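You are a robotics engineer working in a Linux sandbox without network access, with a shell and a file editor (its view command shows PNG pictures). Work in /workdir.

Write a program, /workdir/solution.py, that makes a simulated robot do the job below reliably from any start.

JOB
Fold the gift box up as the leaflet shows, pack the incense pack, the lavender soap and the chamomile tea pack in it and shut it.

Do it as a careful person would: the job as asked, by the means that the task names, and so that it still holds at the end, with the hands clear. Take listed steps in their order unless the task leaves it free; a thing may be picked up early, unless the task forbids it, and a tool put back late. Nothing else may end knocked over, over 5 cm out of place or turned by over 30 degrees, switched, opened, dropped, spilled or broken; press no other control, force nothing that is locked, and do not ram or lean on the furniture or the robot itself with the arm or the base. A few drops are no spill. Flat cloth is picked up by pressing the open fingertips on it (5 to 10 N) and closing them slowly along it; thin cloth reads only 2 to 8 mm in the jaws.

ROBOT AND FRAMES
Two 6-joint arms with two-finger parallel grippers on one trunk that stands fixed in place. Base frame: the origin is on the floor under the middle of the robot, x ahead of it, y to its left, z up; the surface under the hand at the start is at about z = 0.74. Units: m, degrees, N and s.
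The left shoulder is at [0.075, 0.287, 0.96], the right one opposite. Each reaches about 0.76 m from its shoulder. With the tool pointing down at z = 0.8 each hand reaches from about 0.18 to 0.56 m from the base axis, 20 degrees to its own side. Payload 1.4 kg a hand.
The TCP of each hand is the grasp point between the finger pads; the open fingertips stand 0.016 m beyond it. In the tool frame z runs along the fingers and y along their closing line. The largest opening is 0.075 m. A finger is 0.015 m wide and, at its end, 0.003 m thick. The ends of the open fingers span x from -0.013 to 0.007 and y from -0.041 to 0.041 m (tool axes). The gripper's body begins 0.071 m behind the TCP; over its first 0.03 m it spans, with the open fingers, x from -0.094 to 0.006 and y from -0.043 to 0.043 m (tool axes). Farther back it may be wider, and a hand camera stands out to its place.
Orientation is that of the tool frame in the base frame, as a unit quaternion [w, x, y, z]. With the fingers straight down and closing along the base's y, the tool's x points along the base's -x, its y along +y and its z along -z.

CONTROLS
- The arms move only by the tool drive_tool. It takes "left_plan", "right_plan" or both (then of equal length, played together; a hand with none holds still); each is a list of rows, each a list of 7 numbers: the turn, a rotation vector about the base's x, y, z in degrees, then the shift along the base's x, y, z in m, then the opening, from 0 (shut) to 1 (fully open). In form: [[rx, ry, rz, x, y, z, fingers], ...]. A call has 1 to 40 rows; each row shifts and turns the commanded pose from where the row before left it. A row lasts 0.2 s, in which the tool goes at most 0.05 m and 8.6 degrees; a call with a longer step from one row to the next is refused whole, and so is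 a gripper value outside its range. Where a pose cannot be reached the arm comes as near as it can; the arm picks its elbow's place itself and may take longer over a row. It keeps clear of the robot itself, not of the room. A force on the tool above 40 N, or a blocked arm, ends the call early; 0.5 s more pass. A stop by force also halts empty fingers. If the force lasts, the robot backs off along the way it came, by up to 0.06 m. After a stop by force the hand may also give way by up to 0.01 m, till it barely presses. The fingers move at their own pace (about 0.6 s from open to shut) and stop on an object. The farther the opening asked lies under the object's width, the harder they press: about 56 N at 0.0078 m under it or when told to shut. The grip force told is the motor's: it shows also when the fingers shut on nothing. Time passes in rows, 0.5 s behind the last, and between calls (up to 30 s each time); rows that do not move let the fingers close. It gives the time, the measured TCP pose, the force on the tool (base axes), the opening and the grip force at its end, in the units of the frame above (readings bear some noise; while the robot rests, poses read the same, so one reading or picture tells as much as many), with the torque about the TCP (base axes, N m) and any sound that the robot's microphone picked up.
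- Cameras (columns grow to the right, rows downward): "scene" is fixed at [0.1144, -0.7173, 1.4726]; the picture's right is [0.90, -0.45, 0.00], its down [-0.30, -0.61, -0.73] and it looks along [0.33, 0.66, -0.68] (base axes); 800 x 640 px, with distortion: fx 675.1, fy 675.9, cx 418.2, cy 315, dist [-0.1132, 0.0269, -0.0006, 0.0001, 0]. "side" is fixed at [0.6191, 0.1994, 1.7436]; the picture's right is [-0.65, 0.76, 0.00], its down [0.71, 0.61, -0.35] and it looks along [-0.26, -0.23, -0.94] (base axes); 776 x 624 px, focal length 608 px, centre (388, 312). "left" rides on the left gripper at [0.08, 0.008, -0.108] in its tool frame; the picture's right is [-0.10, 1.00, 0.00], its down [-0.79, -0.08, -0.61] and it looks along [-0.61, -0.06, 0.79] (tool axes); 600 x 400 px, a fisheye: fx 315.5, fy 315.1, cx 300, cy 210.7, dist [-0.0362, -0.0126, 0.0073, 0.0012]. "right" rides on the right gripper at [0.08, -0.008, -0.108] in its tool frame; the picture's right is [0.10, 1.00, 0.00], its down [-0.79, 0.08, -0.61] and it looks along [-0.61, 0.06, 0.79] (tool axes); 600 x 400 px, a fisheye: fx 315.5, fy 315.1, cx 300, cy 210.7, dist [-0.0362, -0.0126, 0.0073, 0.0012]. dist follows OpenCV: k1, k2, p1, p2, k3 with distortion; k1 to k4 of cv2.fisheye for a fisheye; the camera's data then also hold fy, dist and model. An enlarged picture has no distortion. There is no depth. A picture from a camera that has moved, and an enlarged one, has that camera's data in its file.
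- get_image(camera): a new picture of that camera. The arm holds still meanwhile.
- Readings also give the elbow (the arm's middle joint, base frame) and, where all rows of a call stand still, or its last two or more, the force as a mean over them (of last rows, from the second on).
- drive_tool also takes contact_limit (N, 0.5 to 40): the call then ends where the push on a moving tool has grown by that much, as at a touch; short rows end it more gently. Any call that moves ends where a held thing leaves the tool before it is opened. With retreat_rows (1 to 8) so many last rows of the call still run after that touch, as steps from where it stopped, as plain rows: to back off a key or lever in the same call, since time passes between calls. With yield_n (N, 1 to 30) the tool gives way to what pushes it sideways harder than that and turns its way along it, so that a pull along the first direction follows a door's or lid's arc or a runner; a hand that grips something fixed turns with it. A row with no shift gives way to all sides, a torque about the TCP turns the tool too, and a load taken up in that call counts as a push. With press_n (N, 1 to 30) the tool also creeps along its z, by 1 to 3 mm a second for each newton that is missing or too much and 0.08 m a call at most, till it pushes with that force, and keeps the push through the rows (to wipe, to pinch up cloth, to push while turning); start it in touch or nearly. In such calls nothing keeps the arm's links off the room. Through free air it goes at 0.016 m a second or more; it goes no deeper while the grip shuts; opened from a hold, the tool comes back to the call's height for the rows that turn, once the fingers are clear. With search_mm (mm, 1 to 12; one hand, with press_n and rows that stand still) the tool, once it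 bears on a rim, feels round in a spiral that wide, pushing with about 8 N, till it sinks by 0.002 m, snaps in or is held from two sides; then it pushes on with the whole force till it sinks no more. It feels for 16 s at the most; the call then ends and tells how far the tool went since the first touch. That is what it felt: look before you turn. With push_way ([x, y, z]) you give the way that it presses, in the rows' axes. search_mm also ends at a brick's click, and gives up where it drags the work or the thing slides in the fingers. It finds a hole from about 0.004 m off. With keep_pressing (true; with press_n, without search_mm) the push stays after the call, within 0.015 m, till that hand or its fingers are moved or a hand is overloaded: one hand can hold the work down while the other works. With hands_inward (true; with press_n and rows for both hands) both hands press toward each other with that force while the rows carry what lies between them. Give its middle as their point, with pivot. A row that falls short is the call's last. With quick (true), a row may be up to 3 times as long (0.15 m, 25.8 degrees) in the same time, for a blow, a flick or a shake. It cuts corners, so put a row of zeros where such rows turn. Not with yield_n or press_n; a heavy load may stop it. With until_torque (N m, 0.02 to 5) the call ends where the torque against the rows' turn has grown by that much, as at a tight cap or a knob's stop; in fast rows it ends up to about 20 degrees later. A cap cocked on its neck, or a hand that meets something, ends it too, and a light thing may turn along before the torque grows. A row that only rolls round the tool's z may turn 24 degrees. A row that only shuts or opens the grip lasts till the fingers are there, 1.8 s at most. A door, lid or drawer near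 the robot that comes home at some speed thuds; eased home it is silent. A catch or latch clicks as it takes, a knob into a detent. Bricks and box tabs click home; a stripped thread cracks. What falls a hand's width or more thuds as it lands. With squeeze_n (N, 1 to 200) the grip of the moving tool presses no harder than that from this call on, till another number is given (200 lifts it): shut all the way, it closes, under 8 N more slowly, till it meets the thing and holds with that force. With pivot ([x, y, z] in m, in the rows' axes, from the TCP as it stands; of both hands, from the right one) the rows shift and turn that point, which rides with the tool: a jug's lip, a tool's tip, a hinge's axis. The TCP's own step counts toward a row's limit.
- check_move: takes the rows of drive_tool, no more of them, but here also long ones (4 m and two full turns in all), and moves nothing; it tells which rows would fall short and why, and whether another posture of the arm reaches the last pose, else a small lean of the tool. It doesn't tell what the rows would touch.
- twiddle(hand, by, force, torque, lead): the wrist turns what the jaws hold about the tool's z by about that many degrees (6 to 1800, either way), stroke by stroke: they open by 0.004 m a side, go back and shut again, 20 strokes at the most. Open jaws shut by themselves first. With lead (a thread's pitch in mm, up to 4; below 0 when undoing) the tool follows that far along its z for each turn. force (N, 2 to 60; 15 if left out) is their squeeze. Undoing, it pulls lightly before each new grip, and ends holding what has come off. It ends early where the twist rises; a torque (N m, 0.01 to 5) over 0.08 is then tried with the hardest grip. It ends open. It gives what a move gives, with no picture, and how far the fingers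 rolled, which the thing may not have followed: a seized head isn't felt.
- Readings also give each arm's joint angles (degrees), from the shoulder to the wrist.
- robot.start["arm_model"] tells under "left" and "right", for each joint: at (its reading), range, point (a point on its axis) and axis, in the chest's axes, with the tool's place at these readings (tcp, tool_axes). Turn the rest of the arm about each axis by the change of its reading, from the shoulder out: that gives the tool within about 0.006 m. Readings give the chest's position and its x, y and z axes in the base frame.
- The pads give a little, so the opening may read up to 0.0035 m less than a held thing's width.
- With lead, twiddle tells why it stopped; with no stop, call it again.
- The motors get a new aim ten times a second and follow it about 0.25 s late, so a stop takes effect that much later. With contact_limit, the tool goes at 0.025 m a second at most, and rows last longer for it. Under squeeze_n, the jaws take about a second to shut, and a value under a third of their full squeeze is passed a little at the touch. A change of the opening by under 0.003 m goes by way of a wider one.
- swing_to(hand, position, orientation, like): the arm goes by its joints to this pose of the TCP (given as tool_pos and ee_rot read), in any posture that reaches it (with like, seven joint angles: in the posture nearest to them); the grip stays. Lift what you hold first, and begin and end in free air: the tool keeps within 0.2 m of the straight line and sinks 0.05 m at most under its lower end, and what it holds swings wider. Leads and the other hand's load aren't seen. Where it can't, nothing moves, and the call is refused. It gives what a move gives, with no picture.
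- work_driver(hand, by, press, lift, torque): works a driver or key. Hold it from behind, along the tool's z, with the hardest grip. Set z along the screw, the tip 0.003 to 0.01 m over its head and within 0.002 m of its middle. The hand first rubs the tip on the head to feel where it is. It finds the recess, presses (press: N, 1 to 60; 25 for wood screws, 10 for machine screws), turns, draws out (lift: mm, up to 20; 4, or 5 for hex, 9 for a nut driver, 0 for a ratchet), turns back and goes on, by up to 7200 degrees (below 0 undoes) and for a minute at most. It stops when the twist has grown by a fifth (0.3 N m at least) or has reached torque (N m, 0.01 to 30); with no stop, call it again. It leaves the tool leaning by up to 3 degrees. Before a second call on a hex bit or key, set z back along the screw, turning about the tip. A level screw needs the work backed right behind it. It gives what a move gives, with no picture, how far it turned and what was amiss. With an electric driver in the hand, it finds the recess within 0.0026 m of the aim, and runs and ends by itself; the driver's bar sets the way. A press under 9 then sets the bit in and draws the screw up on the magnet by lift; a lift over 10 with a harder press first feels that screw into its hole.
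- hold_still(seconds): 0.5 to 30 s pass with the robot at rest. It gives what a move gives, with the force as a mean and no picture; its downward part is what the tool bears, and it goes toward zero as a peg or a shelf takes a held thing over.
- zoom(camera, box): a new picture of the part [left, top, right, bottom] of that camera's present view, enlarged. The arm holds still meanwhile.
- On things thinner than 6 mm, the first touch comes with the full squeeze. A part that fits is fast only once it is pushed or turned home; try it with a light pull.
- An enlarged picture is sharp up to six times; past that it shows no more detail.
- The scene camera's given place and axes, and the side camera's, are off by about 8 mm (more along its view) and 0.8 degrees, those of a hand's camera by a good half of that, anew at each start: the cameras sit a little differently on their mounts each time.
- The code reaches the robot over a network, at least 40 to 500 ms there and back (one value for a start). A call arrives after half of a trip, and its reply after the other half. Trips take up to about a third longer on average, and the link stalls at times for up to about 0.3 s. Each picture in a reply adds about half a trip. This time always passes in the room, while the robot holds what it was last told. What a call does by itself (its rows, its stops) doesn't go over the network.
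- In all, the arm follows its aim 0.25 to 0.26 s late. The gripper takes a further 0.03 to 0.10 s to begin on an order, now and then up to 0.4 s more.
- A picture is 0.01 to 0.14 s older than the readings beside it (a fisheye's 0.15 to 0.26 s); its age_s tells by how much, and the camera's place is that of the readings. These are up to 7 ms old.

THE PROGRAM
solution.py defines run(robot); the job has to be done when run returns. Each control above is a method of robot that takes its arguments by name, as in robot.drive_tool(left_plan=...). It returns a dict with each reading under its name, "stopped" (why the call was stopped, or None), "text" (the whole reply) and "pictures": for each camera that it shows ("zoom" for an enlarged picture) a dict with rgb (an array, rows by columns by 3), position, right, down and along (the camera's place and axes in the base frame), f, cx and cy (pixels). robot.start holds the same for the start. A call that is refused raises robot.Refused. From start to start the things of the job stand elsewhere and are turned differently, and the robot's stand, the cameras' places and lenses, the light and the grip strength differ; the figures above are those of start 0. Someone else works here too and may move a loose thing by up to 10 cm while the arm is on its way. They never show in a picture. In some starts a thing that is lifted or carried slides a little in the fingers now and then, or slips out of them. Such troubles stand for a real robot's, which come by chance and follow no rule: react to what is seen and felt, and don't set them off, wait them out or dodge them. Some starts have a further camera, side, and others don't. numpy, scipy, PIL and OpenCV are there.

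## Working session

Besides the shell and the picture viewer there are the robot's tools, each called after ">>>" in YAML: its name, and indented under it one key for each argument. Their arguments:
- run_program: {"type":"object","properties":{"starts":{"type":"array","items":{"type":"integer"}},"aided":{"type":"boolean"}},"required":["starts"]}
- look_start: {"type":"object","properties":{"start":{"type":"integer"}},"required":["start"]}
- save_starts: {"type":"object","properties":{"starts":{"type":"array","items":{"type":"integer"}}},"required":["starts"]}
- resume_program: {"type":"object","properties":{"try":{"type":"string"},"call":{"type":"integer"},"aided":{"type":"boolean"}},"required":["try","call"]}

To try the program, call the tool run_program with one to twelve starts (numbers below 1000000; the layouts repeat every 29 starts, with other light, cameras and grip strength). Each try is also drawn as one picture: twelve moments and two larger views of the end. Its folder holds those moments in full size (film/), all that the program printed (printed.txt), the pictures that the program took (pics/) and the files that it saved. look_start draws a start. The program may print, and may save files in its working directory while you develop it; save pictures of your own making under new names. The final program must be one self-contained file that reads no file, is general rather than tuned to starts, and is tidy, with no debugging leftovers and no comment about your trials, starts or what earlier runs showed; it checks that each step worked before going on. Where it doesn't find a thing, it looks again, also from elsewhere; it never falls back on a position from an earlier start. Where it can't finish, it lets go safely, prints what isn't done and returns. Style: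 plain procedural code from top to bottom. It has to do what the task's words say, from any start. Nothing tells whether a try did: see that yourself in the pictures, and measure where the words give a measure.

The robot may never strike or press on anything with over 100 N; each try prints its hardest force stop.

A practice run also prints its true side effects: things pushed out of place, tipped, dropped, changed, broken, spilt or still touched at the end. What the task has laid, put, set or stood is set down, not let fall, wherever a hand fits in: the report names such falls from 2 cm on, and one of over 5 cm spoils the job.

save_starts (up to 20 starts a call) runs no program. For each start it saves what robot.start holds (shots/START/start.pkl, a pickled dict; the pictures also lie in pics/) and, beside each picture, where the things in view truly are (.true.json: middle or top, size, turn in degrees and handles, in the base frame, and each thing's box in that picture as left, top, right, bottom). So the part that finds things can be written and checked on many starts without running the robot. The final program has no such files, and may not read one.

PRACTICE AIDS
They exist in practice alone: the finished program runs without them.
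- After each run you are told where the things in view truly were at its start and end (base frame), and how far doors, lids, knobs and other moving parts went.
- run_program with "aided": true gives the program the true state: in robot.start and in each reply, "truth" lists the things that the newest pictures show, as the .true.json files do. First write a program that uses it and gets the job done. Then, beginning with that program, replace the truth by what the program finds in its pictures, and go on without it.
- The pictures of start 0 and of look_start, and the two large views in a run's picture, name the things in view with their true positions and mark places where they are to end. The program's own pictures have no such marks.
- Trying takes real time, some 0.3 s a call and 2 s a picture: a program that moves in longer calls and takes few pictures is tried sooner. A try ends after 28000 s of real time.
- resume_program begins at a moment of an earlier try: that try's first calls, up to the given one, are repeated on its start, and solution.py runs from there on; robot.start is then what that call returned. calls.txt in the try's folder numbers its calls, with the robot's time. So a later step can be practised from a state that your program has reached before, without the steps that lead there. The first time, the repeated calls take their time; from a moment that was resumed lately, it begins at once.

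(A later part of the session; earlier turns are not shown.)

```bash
    for angle, lean, grip in ((65, 28, 18), (70, 18, 14), (75, 12, 12), (82, 10, 12), (87, 10, 12)):
        move(left=[behind_lid(90, angle, 240, 0)], right=[shoehorn(lean, grip)], speed=4, spin=3, linger=2)
        dev_state(str(angle), 'left')  #D
    move(left=[behind_lid(90, 90, 240, -4)], right=[shoehorn(14, 14, 0), shoehorn(20, 16, -15)], speed=3, spin=3)
    dev_state('out', 'left')  #D
    go('right', shoehorn(30, 16, -90), speed=12)
    if tip_of(measured('left'))[2] < 68:
        go('left', behind_lid(90, 90, 245, -14), speed=5)
        wait(12)
    dev_state('press', 'left')  #D
    go('left', behind_lid(90, 90, 245, 15), speed=3)
    go('left', behind_lid(90, 90, 245, 70), shifted(behind_lid(90, 90, 245, 70), [0, 120, 80]))
    travel('right', rest_pose('right'))
    wait(5)
    box.angles.update(SHUT)
    check(lid_is_shut(), 'the lid sprang open')
E
python3 - <<'E'
p='/workdir/fin/4_box.py'; s=open(p).read()
a=s.index("        return astride_panel(name, (113 * s, 244), -94"); b=s.index("    carry_box(*((385")
s=s[:a]+"        return astride_panel(name, (113 * s, 244), -98 if s > 0 else -86, -s, {name: angle}, grip)\n"+s[b:]
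open(p,'w').write(s)
E
cat > fin/5_items.py <<'E'


# ---------------------------------------------------------------- the things to pack

# X, Y and the direction of the long side, in the box frame
PLACES = {'incense pack': (0, 46, 0), 'lavender soap': (36, -19, 90), 'chamomile tea pack': (-36, -19, 90)}
WORK_AREA = np.float32(both_halves([(70, -280), (165, -160), (165, 290), (110, 350)]))
WORK_PLACES = ((345, -100, 16), (365, -100, 0), (372, -105, 13), (388, -118, 7), (372, -20, 0))
HAND_BALLS = np.array([(80, 0, -120, 30), (-44, 0, -90, 65), (-25, 35, -20, 22), (-25, -35, -20, 22)])


def find_items(views):
    for name in ITEMS:
        fits = [fit for view in views if (fit := spot_item(view, name))]
        items[name] = max(fits, key=lambda fit: fit.quality, default=None)
        dev_item('survey', name)  #D


def look_at_item(hand, name):
    items[name] = spot_item(picture(hand), name, give=4)
    dev_item('near', name)  #D
    check(items[name], 'it is not where it was seen')


def at_ease(hand, pose):
    """Whether the arm reaches this pose (base frame) and the room above it, clear of the robot's own stand."""
    parts = pose.p + HAND_BALLS[:, :3] @ pose.R.T
    return (parts[:, 0] - HAND_BALLS[:, 3]).min() > 165 and min(joint_margin(hand, shifted(pose, up * Z)) for up in (0, 45)) > 6


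def best_grasp(name, hands=SIDE):
    """The plainest grasp across the thing that an arm reaches: its awkwardness, the hand and the pose (base frame)."""
    item, width = items[name], ITEMS[name][1]
    card = np.vstack(panel_rims(box.angles)) @ box.axes.T + box.origin
    grip = width + 20 if inside_box(name, 25) else 75
    grasps = []
    for hand, flip, skew, pitch, lean in product(hands, (0, 180), (0, 15, -15, 28, -28, 38, -38), (-15, -25, -35, -45, -5), (0, 10, -10)):
        pose = tip_at(item.centre + (0.6 * abs(lean) - 5.5) * Z, aim(item.yaw + flip + skew, pitch, lean), grip)
        if at_ease(hand, pose):
            parts = pose.p + HAND_BALLS[:, :3] @ pose.R.T
            clash = max(0, (HAND_BALLS[:, 3:] - norm(parts[:, None] - card)).max())
            far = norm(pose.p - shoulder(hand)) / 1000
            grasps.append((abs(skew) / 10 + abs(lean) / 5 + abs(pitch + 15) / 40 + clash / 10 + far / 2, hand, pose))
    check(grasps, 'no hand reaches it')
    return min(grasps, key=lambda grasp: grasp[0])


def pick_up(name):
    """Gives the hand and the pose (base frame) in which it has gripped the thing."""
    check(items[name], 'it is not to be seen')
    _, hand, pose = best_grasp(name)
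    travel(hand, to_box(within_reach(hand, shifted(pose, 100 * Z))))
    for _ in range(4):
        before = pose
        look_at_item(hand, name)
        pose = best_grasp(name, [hand])[2]
        low = arms[hand].read.p[2] < pose.p[2] + 60
        if low and norm(pose.p - before.p) < 12 and norm(turn_of(pose.R @ before.R.T)) < 12:
            break
        if norm(turn_of(pose.R @ before.R.T)) > 90:
            travel(hand, to_box(shifted(pose, 45 * Z)))
        go(hand, to_box(shifted(pose, 45 * Z)), spin=8)
    settle(hand, to_box(shifted(pose, 32 * Z)), 2, rounds=2)
    nudge(hand, -32 * Z, speed=12)
    check(arms[hand].read.p[2] < pose.p[2] + 7, 'a finger landed on something')
    check(-5 < jaws(hand, 0, 20) - ITEMS[name][1] < 22, 'the fingers missed it')
    return hand, pose


def put_down(hand, name, pose):
    """Lowers the held thing to this pose (box frame), lets go of it and draws the fingers up."""
    above = shifted(pose, 55 * Z)
    settle(hand, above, 1.5, rounds=2)
    check(arms[hand].read.grip > ITEMS[name][1] - 12, 'it slipped out of the fingers')
    nudge(hand, -57 * Z, speed=10)
    jaws(hand, min(arms[hand].read.grip + 10, 75))
    nudge(hand, 70 * Z, speed=20)


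def in_the_way(name, centre, yaw):
    """How deep the thing would lie in the room that the blank and the hands need."""
    rim = cuboid(ITEMS[name], centre, yaw)
    here = np.array([*box.origin[:2], heading(box.axes[:, 0])])
    depths = []
    for x, y, turned in (*np.linspace(here, WORK_PLACES[0], 3), *WORK_PLACES):
        points = (rim - [x, y, 0]) @ turn(turned * Z)
        depths += [cv2.pointPolygonTest(WORK_AREA, tuple(point[:2]), True) for point in points[:len(rim) // 2]]
    return max(0, *depths)


def parking_place(name, hand, grasp):
    """A pose (base frame) that sets the thing down on free cloth, out of the way and easy to reach."""
    places = []
    for x, y in product(range(280, 620, 30), range(310, 560, 30)):
        centre = np.array([x, y * SIDE[hand], TABLE + 10])
        yaw = heading(shoulder(hand) - centre)
        twist = turn((yaw - heading(np.cross(grasp.R[:, 1], -Z))) * Z)
        pose = Pose(centre * [1, 1, 0] + twist @ ((grasp.p - items[name].centre) * [1, 1, 0]) + grasp.p[2] * Z, twist @ grasp.R, 0)
        if not at_ease(hand, pose) or not at_ease(hand, tip_at(centre, aim(yaw, -25))):
            continue
        ground = cuboid(np.add(ITEMS[name], (70, 50, 0)) * [1, 1, 0], centre - 10 * Z, yaw)
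        uvs = [pixels(view, ground)[None] for view in link.views]
        cloth = sum(sample(view.colours['cloth'] + view.colours[name], uv) for view, uv in zip(link.views, uvs))
        seen = sum(sample(np.float32(view.hidden == 0), uv) for view, uv in zip(link.views, uvs))
        crowding = sum(max(0, 130 - norm(other.centre - centre)) for other in items.values() if other and other is not items[name])
        cost = norm(centre - items[name].centre) + 30 * in_the_way(name, centre, yaw) + 30 * crowding + 1500 * (cloth <= seen / 2).mean()
        places.append((cost, centre, yaw, pose))
    check(places, 'there is no place to put it')
    return min(places, key=lambda place: place[0])[1:]


def park(name):
    """Puts a thing aside if it lies where the box is to be folded, or where no hand can grip it squarely."""
    check(items[name], 'it is not to be seen')
    for _ in range(3):
        if best_grasp(name)[0] < 1 and in_the_way(name, items[name].centre, items[name].yaw) < 8:
            return
        hand, grasp = pick_up(name)
        centre, yaw, pose = parking_place(name, hand, grasp)
        go(hand, *(to_box(shifted(p, 45 * Z, 0)) for p in (grasp, pose)), speed=20, spin=6)
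        put_down(hand, name, to_box(pose))
        look_at_item(hand, name)
        travel(hand, rest_pose(hand))
        if norm(items[name].centre - centre) < 30 and best_grasp(name)[0] < 1:
            return


def inside_box(name, margin=0):
    """Whether the thing lies in the box, clear of where the wings and the flap come down."""
    x, y, _ = ((cuboid(ITEMS[name], items[name].centre, items[name].yaw) - box.origin) @ box.axes).T
    return abs(x).max() < 81 + margin and y.min() > -67 - margin and y.max() < 76 + margin


def pack(name):
    """Carries the thing low, past the open lid, and sets it down on the box's floor."""
    if items[name] and inside_box(name, 25):
        hand = 'left'
        look_into_box(hand, name)
        if inside_box(name):
            return travel(hand, rest_pose(hand))
        travel(hand, rest_pose(hand))
    else:
        check(items[name], 'it is not to be seen')
        if best_grasp(name)[0] >= 1.5:
            park(name)
    hand, grasp = pick_up(name)
    x, y, direction = PLACES[name]
    start = to_box(shifted(grasp, 0, 0))

    def pose(x, y, height, yaw):
        twist = turn((yaw - heading(np.cross(start.R[:, 1], -Z))) * Z)
        return tip_at([x, y, height], twist @ start.R)
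    yaw = max((direction, direction + 180), key=lambda yaw: joint_margin(hand, to_base(pose(x, y, 60, yaw))))
    way = [shifted(start, 40 * Z)]
    if start.p[1] > 130:
        way += [pose(150, max(start.p[1] - 60, 150), 60, 100), pose(150, 130, 90, 100)]
    else:
        way += [shifted(start, 80 * Z)]
    go(hand, *way, pose(x, y, 85, yaw), speed=25, spin=8)
    check(arms[hand].read.grip > ITEMS[name][1] - 12, 'it slipped out of the fingers')
    look(hand, slack=(12, 4), moved=True)
    put_down(hand, name, pose(x, y, CARD + tip_of(start)[2] + TABLE + ITEMS[name][2] / 2 - items[name].centre[2], yaw))
    jaws(hand, 75)
    look(hand, slack=(6, 3))
    look_at_item(hand, name)
    travel(hand, rest_pose(hand))
    check(inside_box(name), 'it does not lie well in the box')


def look_into_box(hand, name):
    travel(hand, tip_at([0, -10, 110], aim(120), 75))
    look(hand, slack=(20, 6), moved=True)
    look_at_item(hand, name)
E
cat > fin/6_run.py <<'E'


# ---------------------------------------------------------------- the job

def start_afresh(step):
    """After a mishap: hands off, and a new look at the whole table."""
    let_go()
    if step is not find_blank:
        link.views = survey()
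        find_box(link.views, [heading(box.axes[:, 0])])
    if step in (park, pack):
        find_items(link.views)
    elif step is not find_blank:
        look_over_wall()


def carry_out(title, step, *arguments):
    """Tries a step a few times, and tells whether it worked."""
    for link.attempt in range(4):
        try:
            link.note('==', title, link.attempt)  #D
            if link.attempt:
                start_afresh(step)
            step(*arguments)
            return True
        except Mishap as mishap:
            print(f'{title}: {mishap}')
            link.note('!!', mishap)  #D
    return False


def run(robot):
    link.robot, link.reply, link.clicks = robot, robot.start, 0
    take_stock(1)
    place_box(0, 0, 0)
    box.angles, box.folded = {}, set()
    steps = [('find the blank', find_blank),
             *((f'clear the {name} out of the way', park, name) for name in ITEMS),
             ('fold the far side up', fold_side, 1),
             ('fold the near side up', fold_side, -1),
             ('fold the ears in', fold_ears),
             ('fold and lock the front wall', fold_front_wall),
             ('raise the back wall', raise_back_wall),
             ('fold the near wing', fold_wing, -1),
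             ('fold the far wing', fold_wing, 1),
             ('fold the flap', fold_flap),
             ('set the box down for packing', set_box_down),
             *((f'pack the {name}', pack, name) for name in ITEMS),
             ('shut the lid', shut_lid)]
    for number, step in enumerate(steps):
        if not carry_out(*step):
            print('Not done:', '; '.join(title for title, *_ in steps[number:]))
            carry_out('let go', let_go)
            return
    print('The gift box is folded, packed and shut.')
E
sed -i 's/^from collections import namedtuple/from collections import namedtuple\nfrom itertools import product/' fin/1_model.py
python3 - <<'E'
p='/workdir/fin/4_box.py'; s=open(p).read()
s=s.replace("    link.views = views\n","    link.views = views\n    find_items(views)\n")
open(p,'w').write(s)
E
cat > fin/dev.py <<'E'


# ---- dev only
import pickle
np.set_printoptions(suppress=True,precision=1,linewidth=200)
SH={'left side':'side-','right side':'side+','left front ear':'ear-','right front ear':'ear+','left back ear':'rear-','right back ear':'rear+','front wall':'front','wall top':'top','inner wall':'inner','back wall':'back','lid':'lid','left lid wing':'wing-','right lid wing':'wing+','lid flap':'flap'}
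D=SimpleNamespace(log=[],true={},shown={},things={},views=[],n=0)
def _note(*a): D.log.append(f"{link.reply.get('time_s',0):.0f} "+' '.join(map(str,a)))
link.note=_note
def _v(v): return ','.join(str(int(round(x))) for x in v)
def _truth(r):
    for t in r.get('truth',[]):
        if 'now' in t and t['name'][9:] in SH:
            n=SH[t['name'][9:]]; D.true[n if link.mirror>0 else n.translate({43:45,45:43})]=t['now']
        elif 'yaw' in t: D.things[t['name']]=t
def _pose(n):
    t=D.things.get(n)
    if t: return np.array(t['centre'])*1000*[1,link.mirror,1],(t['yaw'] if link.mirror>0 else 180-t['yaw'])
def dev_box():
    t=_pose('gift box'); return f"est {_v([*box.origin[:2],heading(box.axes[:,0])])}"+(f" true {_v([*t[0][:2],t[1]])}" if t else '')
def dev_called():
    r=link.reply; _truth(r); D.n+=1
    if r.get('stopped'): _note('STOP',r['stopped'][:75])
    for l in r['text'].split('\n'):
        if not l.startswith(('time_s','left_','right_','chest','left joints','right joints','stopped')) and l.strip(): _note('>>',l[:5]+l[l.find('('):][:110] if 'reach' in l else l[:100])
def _changes():
    ch={k:v for k,v in D.true.items() if abs(v-D.shown.get(k,0))>1.5}; D.shown.update(ch); return ' '.join(f'{k}{v:.0f}' for k,v in ch.items())
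def dev_state(tag,h):
    a=arms[h]; F=box.axes.T@reflection()@link.reply[real(h)+'_force']
    _note(tag,h[0],f"w{a.read.grip:.1f} tip {_v(tip_of(measured(h)))} e {_v(measured(h).p-commanded(h).p)} F {_v(F)} |",_changes())
def dev_view(h,v): D.views.append(dict(h=h,t=link.reply.get('time_s',0),view={k:(np.clip(x,0,255).astype(np.uint8) if k=='rgb' else x) for k,x in vars(v).items() if k not in('colours','evidence','hidden')},mount=arms[h].mount,width=arms[h].read.grip,origin=box.origin,axes=box.axes,angles=dict(box.angles),true=dict(D.true)))
def dev_fit(h,f,free,slack,guesses):
    D.views[-1].update(fit=vars(f),free=free,slack=slack,guesses=guesses); R=f.axes@arms[h].mount[1].T; m=measured(h)
    _note(f"look#{len(D.views)-1} {h[0]} n{f.count} b{f.bare:.2f} d {_v(f.eye-R@arms[h].mount[0]-m.p)} t {_v(turn_of(R@m.R.T))}",*[f"{n}{f.angles[n]:.0f}({D.true.get(n,0):.0f})" for n in free or {}],dev_box())
def dev_item(tag,n):
    i=items[n]; t=_pose(n)
    _note(f'item#{len(D.views)-1}',tag,n[:7],i and f"q{i.quality:.2f} at {_v([*i.centre,i.yaw])} inbox {_v(box.axes.T@(i.centre-box.origin))}",i and t and f"err {_v([*(i.centre-t[0]),(i.yaw-t[1]+90)%180-90])}")
_run=run
def run(robot):
    link.mirror=1; link.reply=robot.start; _truth(robot.start); get=robot.get_image
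    def get_image(**k):
        r=get(**k); _truth(r); return r
    try: robot.get_image=get_image
    except Exception: pass
    try: _run(robot)
    finally:
        _note('END',D.n,'calls',{k:round(v) for k,v in D.true.items()}); open('log.txt','w').write('\n'.join(D.log)+'\n'); pickle.dump(D.views,open('views.pkl','wb'))
E
cat > build.sh <<'E'
#!/bin/bash
cd /workdir
if [ "$1" = final ]; then cat fin/[1-6]*.py | grep -v '#D$' > solution.py; else cat fin/[1-6]*.py fin/dev.py $1 > solution.py; fi
python3 -m py_compile solution.py
E
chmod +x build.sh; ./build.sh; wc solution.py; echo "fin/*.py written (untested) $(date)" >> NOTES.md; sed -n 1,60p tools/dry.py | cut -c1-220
```

```text
 1540  9063 70741 solution.py
import sys,pickle,json,glob,io,contextlib
sys.path.insert(0,'/workdir/tools')
from col import *
s=int(sys.argv[1]); d=pickle.load(open(f'/workdir/shots/{s}/start.pkl','rb'))
d['truth']=json.load(open(f'/workdir/shots/{s}/pics/000_scene.true.json'))['things']
if len(sys.argv)>2:
    b=d['truth'][0]; b['centre']=[float(sys.argv[2]),float(sys.argv[3]),.741]; b['yaw']=float(sys.argv[4])
out=sys.stdout
class Fake:
    class Refused(Exception): pass
    start=d; n=0
    def __init__(s):
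        s.P={h:[np.array(d[h+'_tool_pos']),Rot.from_quat(np.array(d[h+'_ee_rot'])[[1,2,3,0]]).as_matrix(),1.] for h in SG}
    def reply(s):
        r=dict(d); r['text']='time_s'; r['stopped']=None
        for h,(p,R,g) in s.P.items():
            r[h+'_tool_pos']=list(p); r[h+'_ee_rot']=list(Rot.from_matrix(R).as_quat()[[3,0,1,2]]); r[h+'_grip_width']=g*.075
        return r
    def drive_tool(s,**kw):
        s.n+=1; n=len(kw.get('left_plan',kw.get('right_plan'))); wa=(1,);wp=(1,);wj=(999,);wt=(1,)
        for i in range(n):
            A={}
            for h in SG:
                P=s.P[h]
                if h+'_plan' in kw:
                    r=kw[h+'_plan'][i]; P[0]=P[0]+r[3:6]; P[1]=Rot.from_rotvec(np.radians(r[:3])).as_matrix()@P[1]; P[2]=r[6]
                p=P[0].copy(); low=min((p+P[1]@[x,y*P[2],.016])[2] for x in(.0065,-.0055) for y in(.0375,-.0375)); p[2]+=max(0,.74-low)
                q,m=aik(h,p,P[1]); wj=min(wj,(round(m),h,i,q.round().tolist())); A[h]=placed(h,q,P[2]*.075,2)
                wp=min(wp,dist(A[h],PLATE)+(h,i))
                wt=min(wt,min(((a.V@R.T+p)[:,2].min()-.74,a.name,h,i) for a,p,R in A[h] if a.name[0]!='f' or a.name[-1] in'23'))
            wa=min(wa,dist(A['left'],A['right'])+(i,))
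        msg=''
        if wj[0]<5: msg+=f' joints {wj}'
        if wa[0]<.018: msg+=f' arms {wa[0]*1000:.0f} {wa[1:]}'
        if wp[0]<.012: msg+=f' plate {wp[0]*1000:.0f} {wp[1:]}'
        if wt[0]<.006: msg+=f' table {wt[0]*1000:.0f} {wt[1:]}'
        if msg: print('call',s.n,'after',buf.getvalue().strip().split('\n')[-1][:8],msg,file=out)
        return s.reply()
    def __getattr__(s,k):
        def f(**kw):
            s.n+=1; return s.reply()
        return f
ns={}; exec(open('/workdir/solution.py').read(),ns); buf=io.StringIO()
ns['see']=lambda *a,**k: None; ns['cheat']=lambda: None; ns['print']=print; ns['calib']=lambda h: None; ns['DRY']=True; ns['look']=lambda *a,**k: None
with contextlib.redirect_stdout(buf): ns['init'](Fake()); ns['main']()
print('dry ok',buf.getvalue()[-6:])
```

```bash
cd /workdir && ls && cat build.sh && wc -l fin/* && cat fin/1_model.py fin/2_vision.py
```

```text
__pycache__
build.sh
fin
log.pkl
log.txt
mk.sh
pics
runs
shots
solution.py
src
start0
tools
v
w
#!/bin/bash
cd /workdir
if [ "$1" = final ]; then cat fin/[1-6]*.py | grep -v '#D$' > solution.py; else cat fin/[1-6]*.py fin/dev.py $1 > solution.py; fi
python3 -m py_compile solution.py
  147 fin/1_model.py
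  296 fin/2_vision.py
  288 fin/3_motion.py
  534 fin/4_box.py
  173 fin/5_items.py
   55 fin/6_run.py
   47 fin/dev.py
 1540 total
"""Folds the gift box up from its flat blank, packs the three things in it and shuts it.

Lengths are in mm, angles in degrees. The box frame has its origin on the table under the middle of the box's floor,
X across the box and away from the robot, Y toward the lid and Z up. The steps are written for a lid that lies to the
robot's left; where it lies to the right, all readings, pictures and orders are mirrored.
"""
import re
from collections import namedtuple
from itertools import product
from types import SimpleNamespace

import cv2
import numpy as np
from scipy.optimize import least_squares, minimize
from scipy.spatial.transform import Rotation

TABLE = 740.0
CARD = 2.8
X, Y, Z = np.eye(3)
SIDE = {'left': 1, 'right': -1}
ITEMS = {'incense pack': (130, 30, 20), 'lavender soap': (75, 46, 20), 'chamomile tea pack': (80, 50, 21)}

Pose = namedtuple('Pose', 'p R grip')

link = SimpleNamespace()
arms = {hand: SimpleNamespace() for hand in SIDE}
box = SimpleNamespace()
items = {}


class Mishap(Exception):
    """A step did not go as planned."""


def check(condition, complaint):
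    if not condition:
        raise Mishap(complaint)


# ---------------------------------------------------------------- geometry

def turn(vector):
    """Rotation matrix of a rotation vector in degrees."""
    return cv2.Rodrigues(np.radians(np.array(vector, float)))[0]


def turn_of(R):
    return np.degrees(Rotation.from_matrix(R).as_rotvec())


def norm(v):
    return np.linalg.norm(v, axis=-1)


def unit(v):
    return v / (norm(v)[..., None] + 1e-9)


def heading(v):
    return np.degrees(np.arctan2(v[1], v[0]))


def both_halves(half):
    """An outline that is symmetric in X, from its half at X > 0."""
    return half + [(-x, y) for x, y in half[::-1]]


def blank_panels():
    """name: (parent, a point on the crease, the axis about which it folds up, its outline in the flat blank).
    The names that end in + lie at X > 0, those in - at X < 0."""
    panels = {
        'floor': (None, (0, 0), Z, both_halves([(91.6, -81.5), (91.6, 81.5)])),
        'front': ('floor', (0, -81.5), -X, both_halves([(93, -131), (93, -81.5)])),
        'top': ('front', (0, -129.6), -X, both_halves([(89, -136.5), (89, -129.6)])),
        'inner': ('top', (0, -136.5), -X, both_halves([(86.3, -183.3), (89, -136.5)])),
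        'back': ('floor', (0, 81.5), X, both_halves([(91.4, 81.5), (91.4, 130.8)])),
        'lid': ('back', (0, 129.6), X, both_halves([(88.2, 129.6), (88.2, 284)])),
        'flap': ('lid', (0, 282.5), X, both_halves([(82.5, 282.5), (71, 324)])),
    }
    for s in (1, -1):
        side = named('side', s)
        for name, parent, point, axis, outline in (
                ('side', 'floor', (91.6, 0), -s * Y, [(91.6, -79), (139.8, -79), (139.8, 79), (91.6, 79)]),
                ('ear', side, (0, -78.3), -X, [(95, -78.3), (95, -138.7), (128.2, -138.7), (138, -118), (138, -78.3)]),
                ('rear', side, (0, 78.3), X, [(95, 78.3), (138, 78.3), (138, 114.5), (128.1, 134.4), (95, 134.4)]),
                ('tab', 'inner', (0, 0), Z, [(33, -183.3), (33, -186.3), (68, -186.3), (68, -183.3)]),
                ('wing', 'lid', (87.2, 0), -s * Y, [(87.2, 136.5), (96, 138.4), (103.6, 143.2), (116.6, 159.4),
                                                    (127.5, 180.5), (127.5, 262), (87.2, 277)])):
            panels[named(name, s)] = (parent, (s * point[0], point[1]), axis, [(s * x, y) for x, y in outline][::s])
    return panels


def named(kind, s):
    return kind + ('+' if s > 0 else '-')


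PANELS = blank_panels()


def panel_frames(angles):
    """For each panel (R, t), which carry a point of the flat blank to its place in the box frame."""
    frames = {None: (np.eye(3), CARD / 2 * Z)}
    for name, (parent, point, axis, _) in PANELS.items():
        R, t = frames[parent]
        fold, point = turn(axis * angles.get(name, 0)), np.array([*point, 0.0])
        frames[name] = (R @ fold, t + R @ (point - fold @ point))
    return frames


def stacked_frames(angles):
    frames = panel_frames(angles)
    return np.array([frames[name][0] for name in PANELS]), np.array([frames[name][1] for name in PANELS])


def points_round(outline, spacing):
    """Points along a closed outline, with its corners."""
    corners = np.array(outline, float)
    return np.vstack([np.linspace(a, b, int(norm(b - a) / spacing) + 1, endpoint=False)
                      for a, b in zip(corners, np.roll(corners, -1, 0))])


def cuboid(size, centre, yaw):
    rim = points_round(both_halves([(size[0] / 2, -size[1] / 2), (size[0] / 2, size[1] / 2)]), 45)
    return np.vstack([np.c_[rim, np.full(len(rim), z)] for z in (-size[2] / 2, size[2] / 2)]) @ turn(yaw * Z).T + centre


def shoulder(hand):
    return np.array([60.0, 300 * SIDE[hand], 960])


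def joint_margin(hand, pose):
    """How far (degrees) the arm's tightest joint stays from its limit at this pose (base frame); below 0 out of reach."""
    wrist = pose.p - pose.R @ [44, 0, 166.3] - shoulder(hand)
    swing = turn(heading(wrist) * Z)
    along = swing.T @ pose.R[:, 2]
    pitch, lean = np.degrees([np.arctan2(-along[0], -along[2]), np.arcsin(along[1])])
    reach = swing.T @ wrist - 20 * X + turn(pitch * Y) @ (74 * Z)
    upper, fore = 264, np.hypot(245, 60)
    cosine = (reach @ reach - upper ** 2 - fore ** 2) / (2 * upper * fore)
    if cosine > 1:
        return upper + fore - norm(reach) - 12
    bend = np.arccos(max(cosine, -1))
    lift = np.degrees(np.arctan2(reach[0], reach[2]) - np.arctan2(fore * np.sin(bend), upper + fore * np.cos(bend)))
    elbow = np.degrees(bend - np.arctan2(245, 60))
    roll = heading((swing @ turn(pitch * Y) @ turn(lean * X)).T @ -pose.R[:, 0])
    return min(88 - abs(lift), 85 - abs(elbow), 88 - abs(pitch - lift - elbow + 90), 88 - abs(lean), 118 - abs(roll),
               np.degrees(bend) - 12)


# ---------------------------------------------------------------- reading pictures

# log(red / green) and log(blue / green)
COLOURS = {'grey': (0.08, -0.06), 'cloth': (-0.12, -0.23), 'card': (0.32, -0.45), 'dark wood': (0.6, -0.05),
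           'incense pack': (0.95, -0.5), 'lavender soap': (0.18, 0.2), 'chamomile tea pack': (0.25, -1.2)}


def project(view, P):
    """Pixels of points given in the fisheye camera's own axes."""
    r = np.hypot(P[..., 0], P[..., 1]) + 1e-9
    t = np.arctan2(r, P[..., 2])
    k = np.polyval([*view.dist[::-1], 1], np.minimum(t * t, 2)) * t / r
    return k[..., None] * P[..., :2] * view.focal + view.centre


def pixels(view, P):
    """Pixels of points in the base frame."""
    return project(view, (P - view.eye) @ view.axes)


def sample(image, uv):
    uv = uv.astype(np.float32)
    return cv2.remap(image, uv[..., 0], uv[..., 1], cv2.INTER_LINEAR, borderMode=cv2.BORDER_REPLICATE)


def cover(shape, outlines):
    """A mask of the convex hulls of these sets of pixels."""
    mask = np.zeros(shape[:2], np.uint8)
    for uv in outlines:
        cv2.fillConvexPoly(mask, cv2.convexHull((16 * uv).astype(np.int32)), 1, shift=4)
    return mask


def own_hand(view, mount, width):
    """The pixels that the camera's own hand hides."""
    finger = ([(6.5, 0, 16), (-5.5, 0, 16), (6.5, 3, 16), (6.5, 7, -11), (-34, 0, -11), (-34, 7, -11)],
              [(6.5, 0, -11), (6.5, 7, -11), (-34, 0, -11), (-58, 0, -33), (6.5, 16, -33), (6.5, 0, -33)],
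              [(6.5, 0, -33), (6.5, 16, -33), (-58, 0, -33), (-98, 0, -45), (6.5, 26, -58), (-98, 26, -58), (6.5, 0, -76)])
    parts = [np.array(part) * [1, s, 1] + s * width / 2 * Y for part in finger for s in (1, -1)]
    parts.append(np.array([(x, y, z) for x in (6, -94) for y in (-62, -30, 0, 30, 62) for z in (-60, -90)]))
    mask = cover(view.rgb.shape, [project(view, (part - mount[0]) @ mount[1]) for part in parts])
    mask[[0, -1]] = mask[:, [0, -1]] = 1
    return cv2.dilate(mask, np.ones((9, 9), np.uint8))


def chroma(rgb):
    return np.log((rgb[..., ::2] + 4) / (rgb[..., 1:2] + 4))


def colour_cast(rgb):
    """How far the cloth in this picture lies off its usual colour, as far as a cast can explain it."""
    cloth = chroma(rgb)[(norm(chroma(rgb) - COLOURS['cloth']) < 0.17) & (rgb[..., 1] > 40)]
    return np.clip(np.median(cloth, 0) - COLOURS['cloth'], -0.1, 0.1) if len(cloth) > 10000 else np.zeros(2)


def sort_colours(view):
    """For each colour a mask of the pixels that are nearest to it."""
    rgb = cv2.GaussianBlur(view.rgb, (0, 0), 0.7)
    nearest = norm(chroma(rgb)[..., None, :] - np.array(list(COLOURS.values()))).argmin(-1)
    nearest[rgb.max(2) < 22] = 0
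    masks = {name: ((nearest == k) & (view.hidden == 0)).astype(np.float32) for k, name in enumerate(COLOURS)}
    masks['lavender soap'] *= rgb[..., 2] > 55
    return masks


def climb(score, start, steps):
    """The local maximum of the score, and its place."""
    simplex = np.vstack([np.zeros(len(steps)), np.eye(len(steps))])
    result = minimize(lambda x: -score(start + x * steps), simplex[0], method='Nelder-Mead',
                      options=dict(initial_simplex=simplex, xatol=0.04, fatol=np.inf))
    return -result.fun, start + result.x * steps


def calibrate_mount(view, mount, width):
    """The camera's true place and axes on the tool, from where the open fingertips show against card."""
    corners = np.array([(-20, 0, 2.6), (-5.5, 0, 16), (6.5, 0, 16), (6.5, 2.3, 16), (6.5, 6.0, -5)])
    rim = np.vstack([np.linspace(a, b, n, endpoint=False) for a, b, n in zip(corners, corners[1:], (14, 12, 4, 24))])
    place, axes = mount
    tint = view.rgb[..., 0] - view.rgb[..., 2]
    steps = np.arange(-20, 20.1, 0.25)
    shifts = np.stack(np.meshgrid(steps, steps), -1).reshape(-1, 1, 2)
    tips, seen = [], []
    for s in (1, -1):
        P = rim * [1, s, 1] + s * (width / 2 + 0.7) * Y
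        uv = project(view, (P - place) @ axes)
        out = unit(np.gradient(uv, axis=0))[:, ::-1] * [s, -s]
        contrast = (sample(tint, uv + shifts + out) - sample(tint, uv + shifts - out)).mean(1)
        link.note('contrast', contrast.max().round(1), shifts[contrast.argmax(), 0])  #D
        check(contrast.max() > 10, 'a fingertip does not show against the card')
        tips.append(P[22:34].mean(0))
        seen.append(project(view, (tips[-1] - place) @ axes) + shifts[contrast.argmax(), 0])

    def misfit(x):
        return np.r_[(project(view, (tips - place - x[:3]) @ turn(x[3:]) @ axes) - seen).ravel() / 0.3, x[:3] / 4, x[3:] / 0.3]
    x = least_squares(misfit, np.zeros(6)).x
    return place + x[:3], turn(-x[3:]) @ axes


# ---------------------------------------------------------------- the box in a picture: roughly, by its silhouette

RIMS = [points_round(outline, 50) for _, _, _, outline in PANELS.values()]


def panel_rims(angles):
    return [rim @ R[:, :2].T + t for rim, R, t in zip(RIMS, *stacked_frames(angles))]


def silhouette(view, rims, origin, axes):
    """The box's mask in the picture, at a quarter of its size."""
    uv = pixels(view, np.vstack(rims) @ axes.T + origin) / 4 - 0.375
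    return cover(view.evidence.shape, np.split(uv, np.cumsum([len(rim) for rim in rims[:-1]])))


def card_evidence(view):
    masks = view.colours
    evidence = masks['card'] - masks['cloth'] - 0.3 * (masks['grey'] + masks['incense pack'])
    return cv2.resize(evidence, None, fx=0.25, fy=0.25, interpolation=cv2.INTER_AREA)


def overlap(views, rims, origin, axes):
    return sum((view.evidence * silhouette(view, rims, origin, axes)).sum() for view in views)


def fit_silhouette(views, origin, axes, angles, free, slack):
    """Moves the box, and the creases in `free` (name: expected error), till it covers most card and least cloth.
    slack: the expected error of its place and of its turn. Gives the score and the new origin, axes and angles."""
    sigma = np.array([slack[0], slack[0], slack[1], *free.values()], float)

    def state(x):
        return (origin + [x[0], x[1], 0], axes @ turn(x[2] * Z),
                {**angles, **{name: angles.get(name, 0) + change for name, change in zip(free, x[3:])}})

    def score(x):
        o, B, a = state(x)
        return overlap(views, panel_rims(a), o, B) - 6 * (x / sigma) @ (x / sigma)
    best, x = climb(score, np.zeros(len(sigma)), sigma)
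    return (best, *state(x))


# ---------------------------------------------------------------- the box in a picture: finely, by its edges

def cut_edges():
    """Points along the cut edges of the blank: their panel, place, direction and outward normal."""
    outlines = [np.float32(panel[3]) for panel in PANELS.values()]
    rows = []
    for k, outline in enumerate(outlines):
        for a, b in zip(outline, np.roll(outline, -1, 0)):
            along = unit(b - a)
            out = along[::-1] * [1, -1]
            count = max(1, int(norm(b - a) / 6))
            for point in a + (np.arange(count)[:, None] + 0.5) / count * (b - a):
                if all(cv2.pointPolygonTest(other, tuple(point + 0.5 * out), False) <= 0 for other in outlines):
                    rows.append([k, *point, 0, *along, 0, *out, 0])
    rows = np.array(rows)
    return rows[:, 0].astype(int), rows[:, 1:4], rows[:, 4:7], rows[:, 7:10]


EDGE_PANEL, EDGE_POINT, EDGE_ALONG, EDGE_OUT = cut_edges()


def carried(R, P):
    return np.einsum('nij,nj->ni', R, P)


def panels_on_rays(Rs, ts, eye, P):
    """Whether another panel lies in front of each edge point P, and whether one lies behind it, seen from the eye."""
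    before, behind = np.zeros((2, len(P)), bool)
    for k, (R, t, panel) in enumerate(zip(Rs, ts, PANELS.values())):
        a, b = (eye - t) @ R, (P - t) @ R
        corners = np.array(panel[3])
        sides = np.roll(corners, -1, 0) - corners
        for level in (-CARD / 2, CARD / 2):
            f = (a[2] - level) / (a[2] - b[:, 2] + 1e-9)
            d = (a + f[:, None] * (b - a))[:, None, :2] - corners
            hit = (sides[:, 0] * d[..., 1] - sides[:, 1] * d[..., 0] >= 0).all(1) & (EDGE_PANEL != k) & (f > 0)
            before |= hit & (f < 1)
            behind |= hit & (f >= 1)
    return before, behind


def visible_edges(view, eye, axes, angles):
    """The edge points in view: their panel, place in the flat blank, pixel, outward direction, and if card lies behind."""
    Rs, ts = stacked_frames(angles)
    R, t = Rs[EDGE_PANEL], ts[EDGE_PANEL]
    sight = carried(R.transpose(0, 2, 1), eye - t) - EDGE_POINT
    flat = EDGE_POINT + np.sign(sight[:, 2:]) * Z * CARD / 2
    P = carried(R, flat) + t
    away = unit(np.cross(EDGE_ALONG, sight))
    away = carried(R, away * np.sign((away * EDGE_OUT).sum(1))[:, None])
    uv = project(view, (P - eye) @ axes)
    out = unit(project(view, (P + carried(R, EDGE_ALONG) - eye) @ axes) - uv)[:, ::-1] * [1, -1]
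    out *= np.sign(((project(view, (P + away - eye) @ axes) - uv) * out).sum(1))[:, None]
    hidden = panels_on_rays(Rs, ts, eye, P - 0.7 * away)[0]
    crowded = np.logical_or(*panels_on_rays(Rs, ts, eye, P + 1.2 * away))
    keep = ~hidden & ((P - eye) @ axes[:, 2] > 20) & (uv > 4).all(1) & (uv < np.array(view.rgb.shape[1::-1]) - 5).all(1)
    return EDGE_PANEL[keep], flat[keep], uv[keep], out[keep], crowded[keep]


def find_edges(view, uv, out, reach):
    """How far along `out` the picture shows card ending, and how plainly."""
    steps = np.arange(-reach - 3, reach + 3.1, 0.5)
    line = uv[:, None] + steps[:, None] * out[:, None]
    red, green, _ = np.moveaxis(sample(view.rgb, line), 2, 0)
    brown = (red - green) / (red + green + 25) / 0.13
    dark = 0.6 - red[:, 9:-3] / (red[:, :-12] + 1)
    plain = np.clip(np.minimum(brown[:, :-12] - 0.2, np.maximum(-brown[:, 12:] - 0.1, dark)) * 4, 0, 1)
    slope = ((red - green)[:, 5:-7] - (red - green)[:, 7:-5]) / (red[:, :-12] + 20)
    score = slope * plain * (sample(view.hidden, line)[:, 6:-6] == 0) * np.exp(-0.5 * (steps[6:-6] / reach) ** 2)
    k = np.clip(score.argmax(1), 1, score.shape[1] - 2)
    a, b, c = (slope[np.arange(len(k)), k + j] for j in (-1, 0, 1))
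    fine = np.clip((a - c) / (2 * (a - 2 * b + c) - 1e-9), -1, 1)
    return steps[6:-6][k] + fine / 2, np.clip(score.max(1) / 0.04, 0, 1)


def fit_edges(view, origin, axes, angles, free, slack, start):
    """Fits the camera's pose in the box frame, and the creases in `free`, to the card's edges in the picture, beginning
    at `start` (origin, axes, angles). Gives the number of edge points that agree, the camera's place and axes, the angles."""
    eye, pivot = axes.T @ (view.eye - origin), axes.T @ (view.tool - origin)
    sigma = np.array([slack[0], slack[0], 3, 2, 2, slack[1], *free.values()], float)
    x = np.r_[start[1].T @ (view.tool - start[0]) - pivot, turn_of(start[1].T @ axes),
              [start[2].get(name, 0) - angles.get(name, 0) for name in free]]

    def state(x):
        R = turn(x[3:6])
        return (R @ (eye - pivot) + pivot + x[:3], R @ axes.T @ view.axes,
                {**angles, **{name: angles.get(name, 0) + change for name, change in zip(free, x[6:])}})

    def misfit(x):
        e, A, a = state(x)
        Rs, ts = stacked_frames(a)
        return (project(view, (carried(Rs[panel], flat) + ts[panel] - e) @ A) * out).sum(1) - goal
    for reach in (16, 10, 5, 3):
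        panel, flat, uv, out, crowded = visible_edges(view, *state(x))
        if len(panel) < 10:
            return (0, *state(x))
        offset, weight = find_edges(view, uv, out, reach)
        weight *= ~crowded | (reach < 6)
        goal = (uv * out).sum(1) + offset
        J = np.array([misfit(x + d) - misfit(x - d) for d in np.eye(len(x)) * 0.05]).T / 0.1
        for scale in np.geomspace(reach, max(reach / 8, 0.5), 6):
            r = misfit(x)
            w = weight / (1 + (r / scale) ** 2) ** 2 / (2 + scale ** 2)
            x = x - np.linalg.solve(J.T @ (J * w[:, None]) + np.diag(sigma ** -2), J.T @ (w * r) + x / sigma ** 2)
    return (int(((weight > 0.5) & (abs(misfit(x)) < 1.2)).sum()), *state(x))


def fit_box(view, origin, axes, guesses, free, slack):
    """The best fit from these guesses of the angles: the agreeing edge points, the camera's place and axes in the
    box frame, the angles, and the share of the box's silhouette that the picture shows to be cloth."""
    starts = [(guesses[0], (origin, axes, guesses[0]))]
    starts += [(guess, fit_silhouette([view], origin, axes, guess, free, slack)[1:]) for guess in guesses]
    fits = []
    for guess, start in starts:
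        count, eye, A, angles = fit_edges(view, origin, axes, guess, free, slack, start)
        B = view.axes @ A.T
        inside = view.evidence[silhouette(view, panel_rims(angles), view.eye - B @ eye, B) > 0]
        bare = (inside < -0.9).sum() / max((abs(inside) > 0.9).sum(), 1)
        fits.append((count + inside.sum() / 15, SimpleNamespace(count=count, eye=eye, axes=A, angles=angles, bare=bare)))
    return max(fits, key=lambda fit: fit[0])[1]


# ---------------------------------------------------------------- the things to pack in a picture

def fit_item(view, name, centre, yaw, give):
    """Fits the thing's silhouette to its colour; its height may change by about `give`."""
    masks, size = view.colours, np.array(ITEMS[name])
    evidence = masks[name] - masks['cloth'] - 0.6 * masks['card']

    def outline(x, size):
        return cover(evidence.shape, [pixels(view, cuboid(size, x[:3], x[3]))])

    def score(x):
        return float(np.vdot(evidence, outline(x, size))) / area - 0.004 * ((x[2] - centre[2]) / give) ** 2
    area = max(outline(np.r_[centre, yaw], size).sum(), 1)
    x = climb(score, np.r_[centre, yaw], np.array([12, 12, give, 25]))[1]
    inside = outline(x, size) > 0
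    ring = (outline(x, size + [40, 40, 10]) > 0) & ~inside
    free = (masks['cloth'] + masks['card'] - 4 * masks[name])[ring].sum() / max(ring.sum(), 1)
    quality = max(evidence[inside].sum(), 0) / max(inside.sum(), 300) * max(free, 0) ** 2
    return SimpleNamespace(centre=x[:3], yaw=x[3], quality=quality)


def spot_item(view, name, give=0.1):
    """The likeliest place of the thing in this picture, or None."""
    blobs = cv2.morphologyEx(view.colours[name].astype(np.uint8), cv2.MORPH_CLOSE, np.ones((7, 7), np.uint8))
    _, _, stats, middles = cv2.connectedComponentsWithStats(blobs)
    grid = np.mgrid[130:800:5, -750:750:5, TABLE + 10:TABLE + 11].reshape(3, -1).T
    uv = pixels(view, grid)
    fits = []
    for k in np.argsort(-stats[1:, 4])[:6] + 1:
        miss = norm(uv - middles[k])
        if stats[k, 4] > 40 and miss.min() < 10:
            fits += [fit_item(view, name, grid[miss.argmin()], yaw, give) for yaw in (0, 60, 120)]
    return max((fit for fit in fits if fit.quality > 0.08), key=lambda fit: fit.quality, default=None)
```

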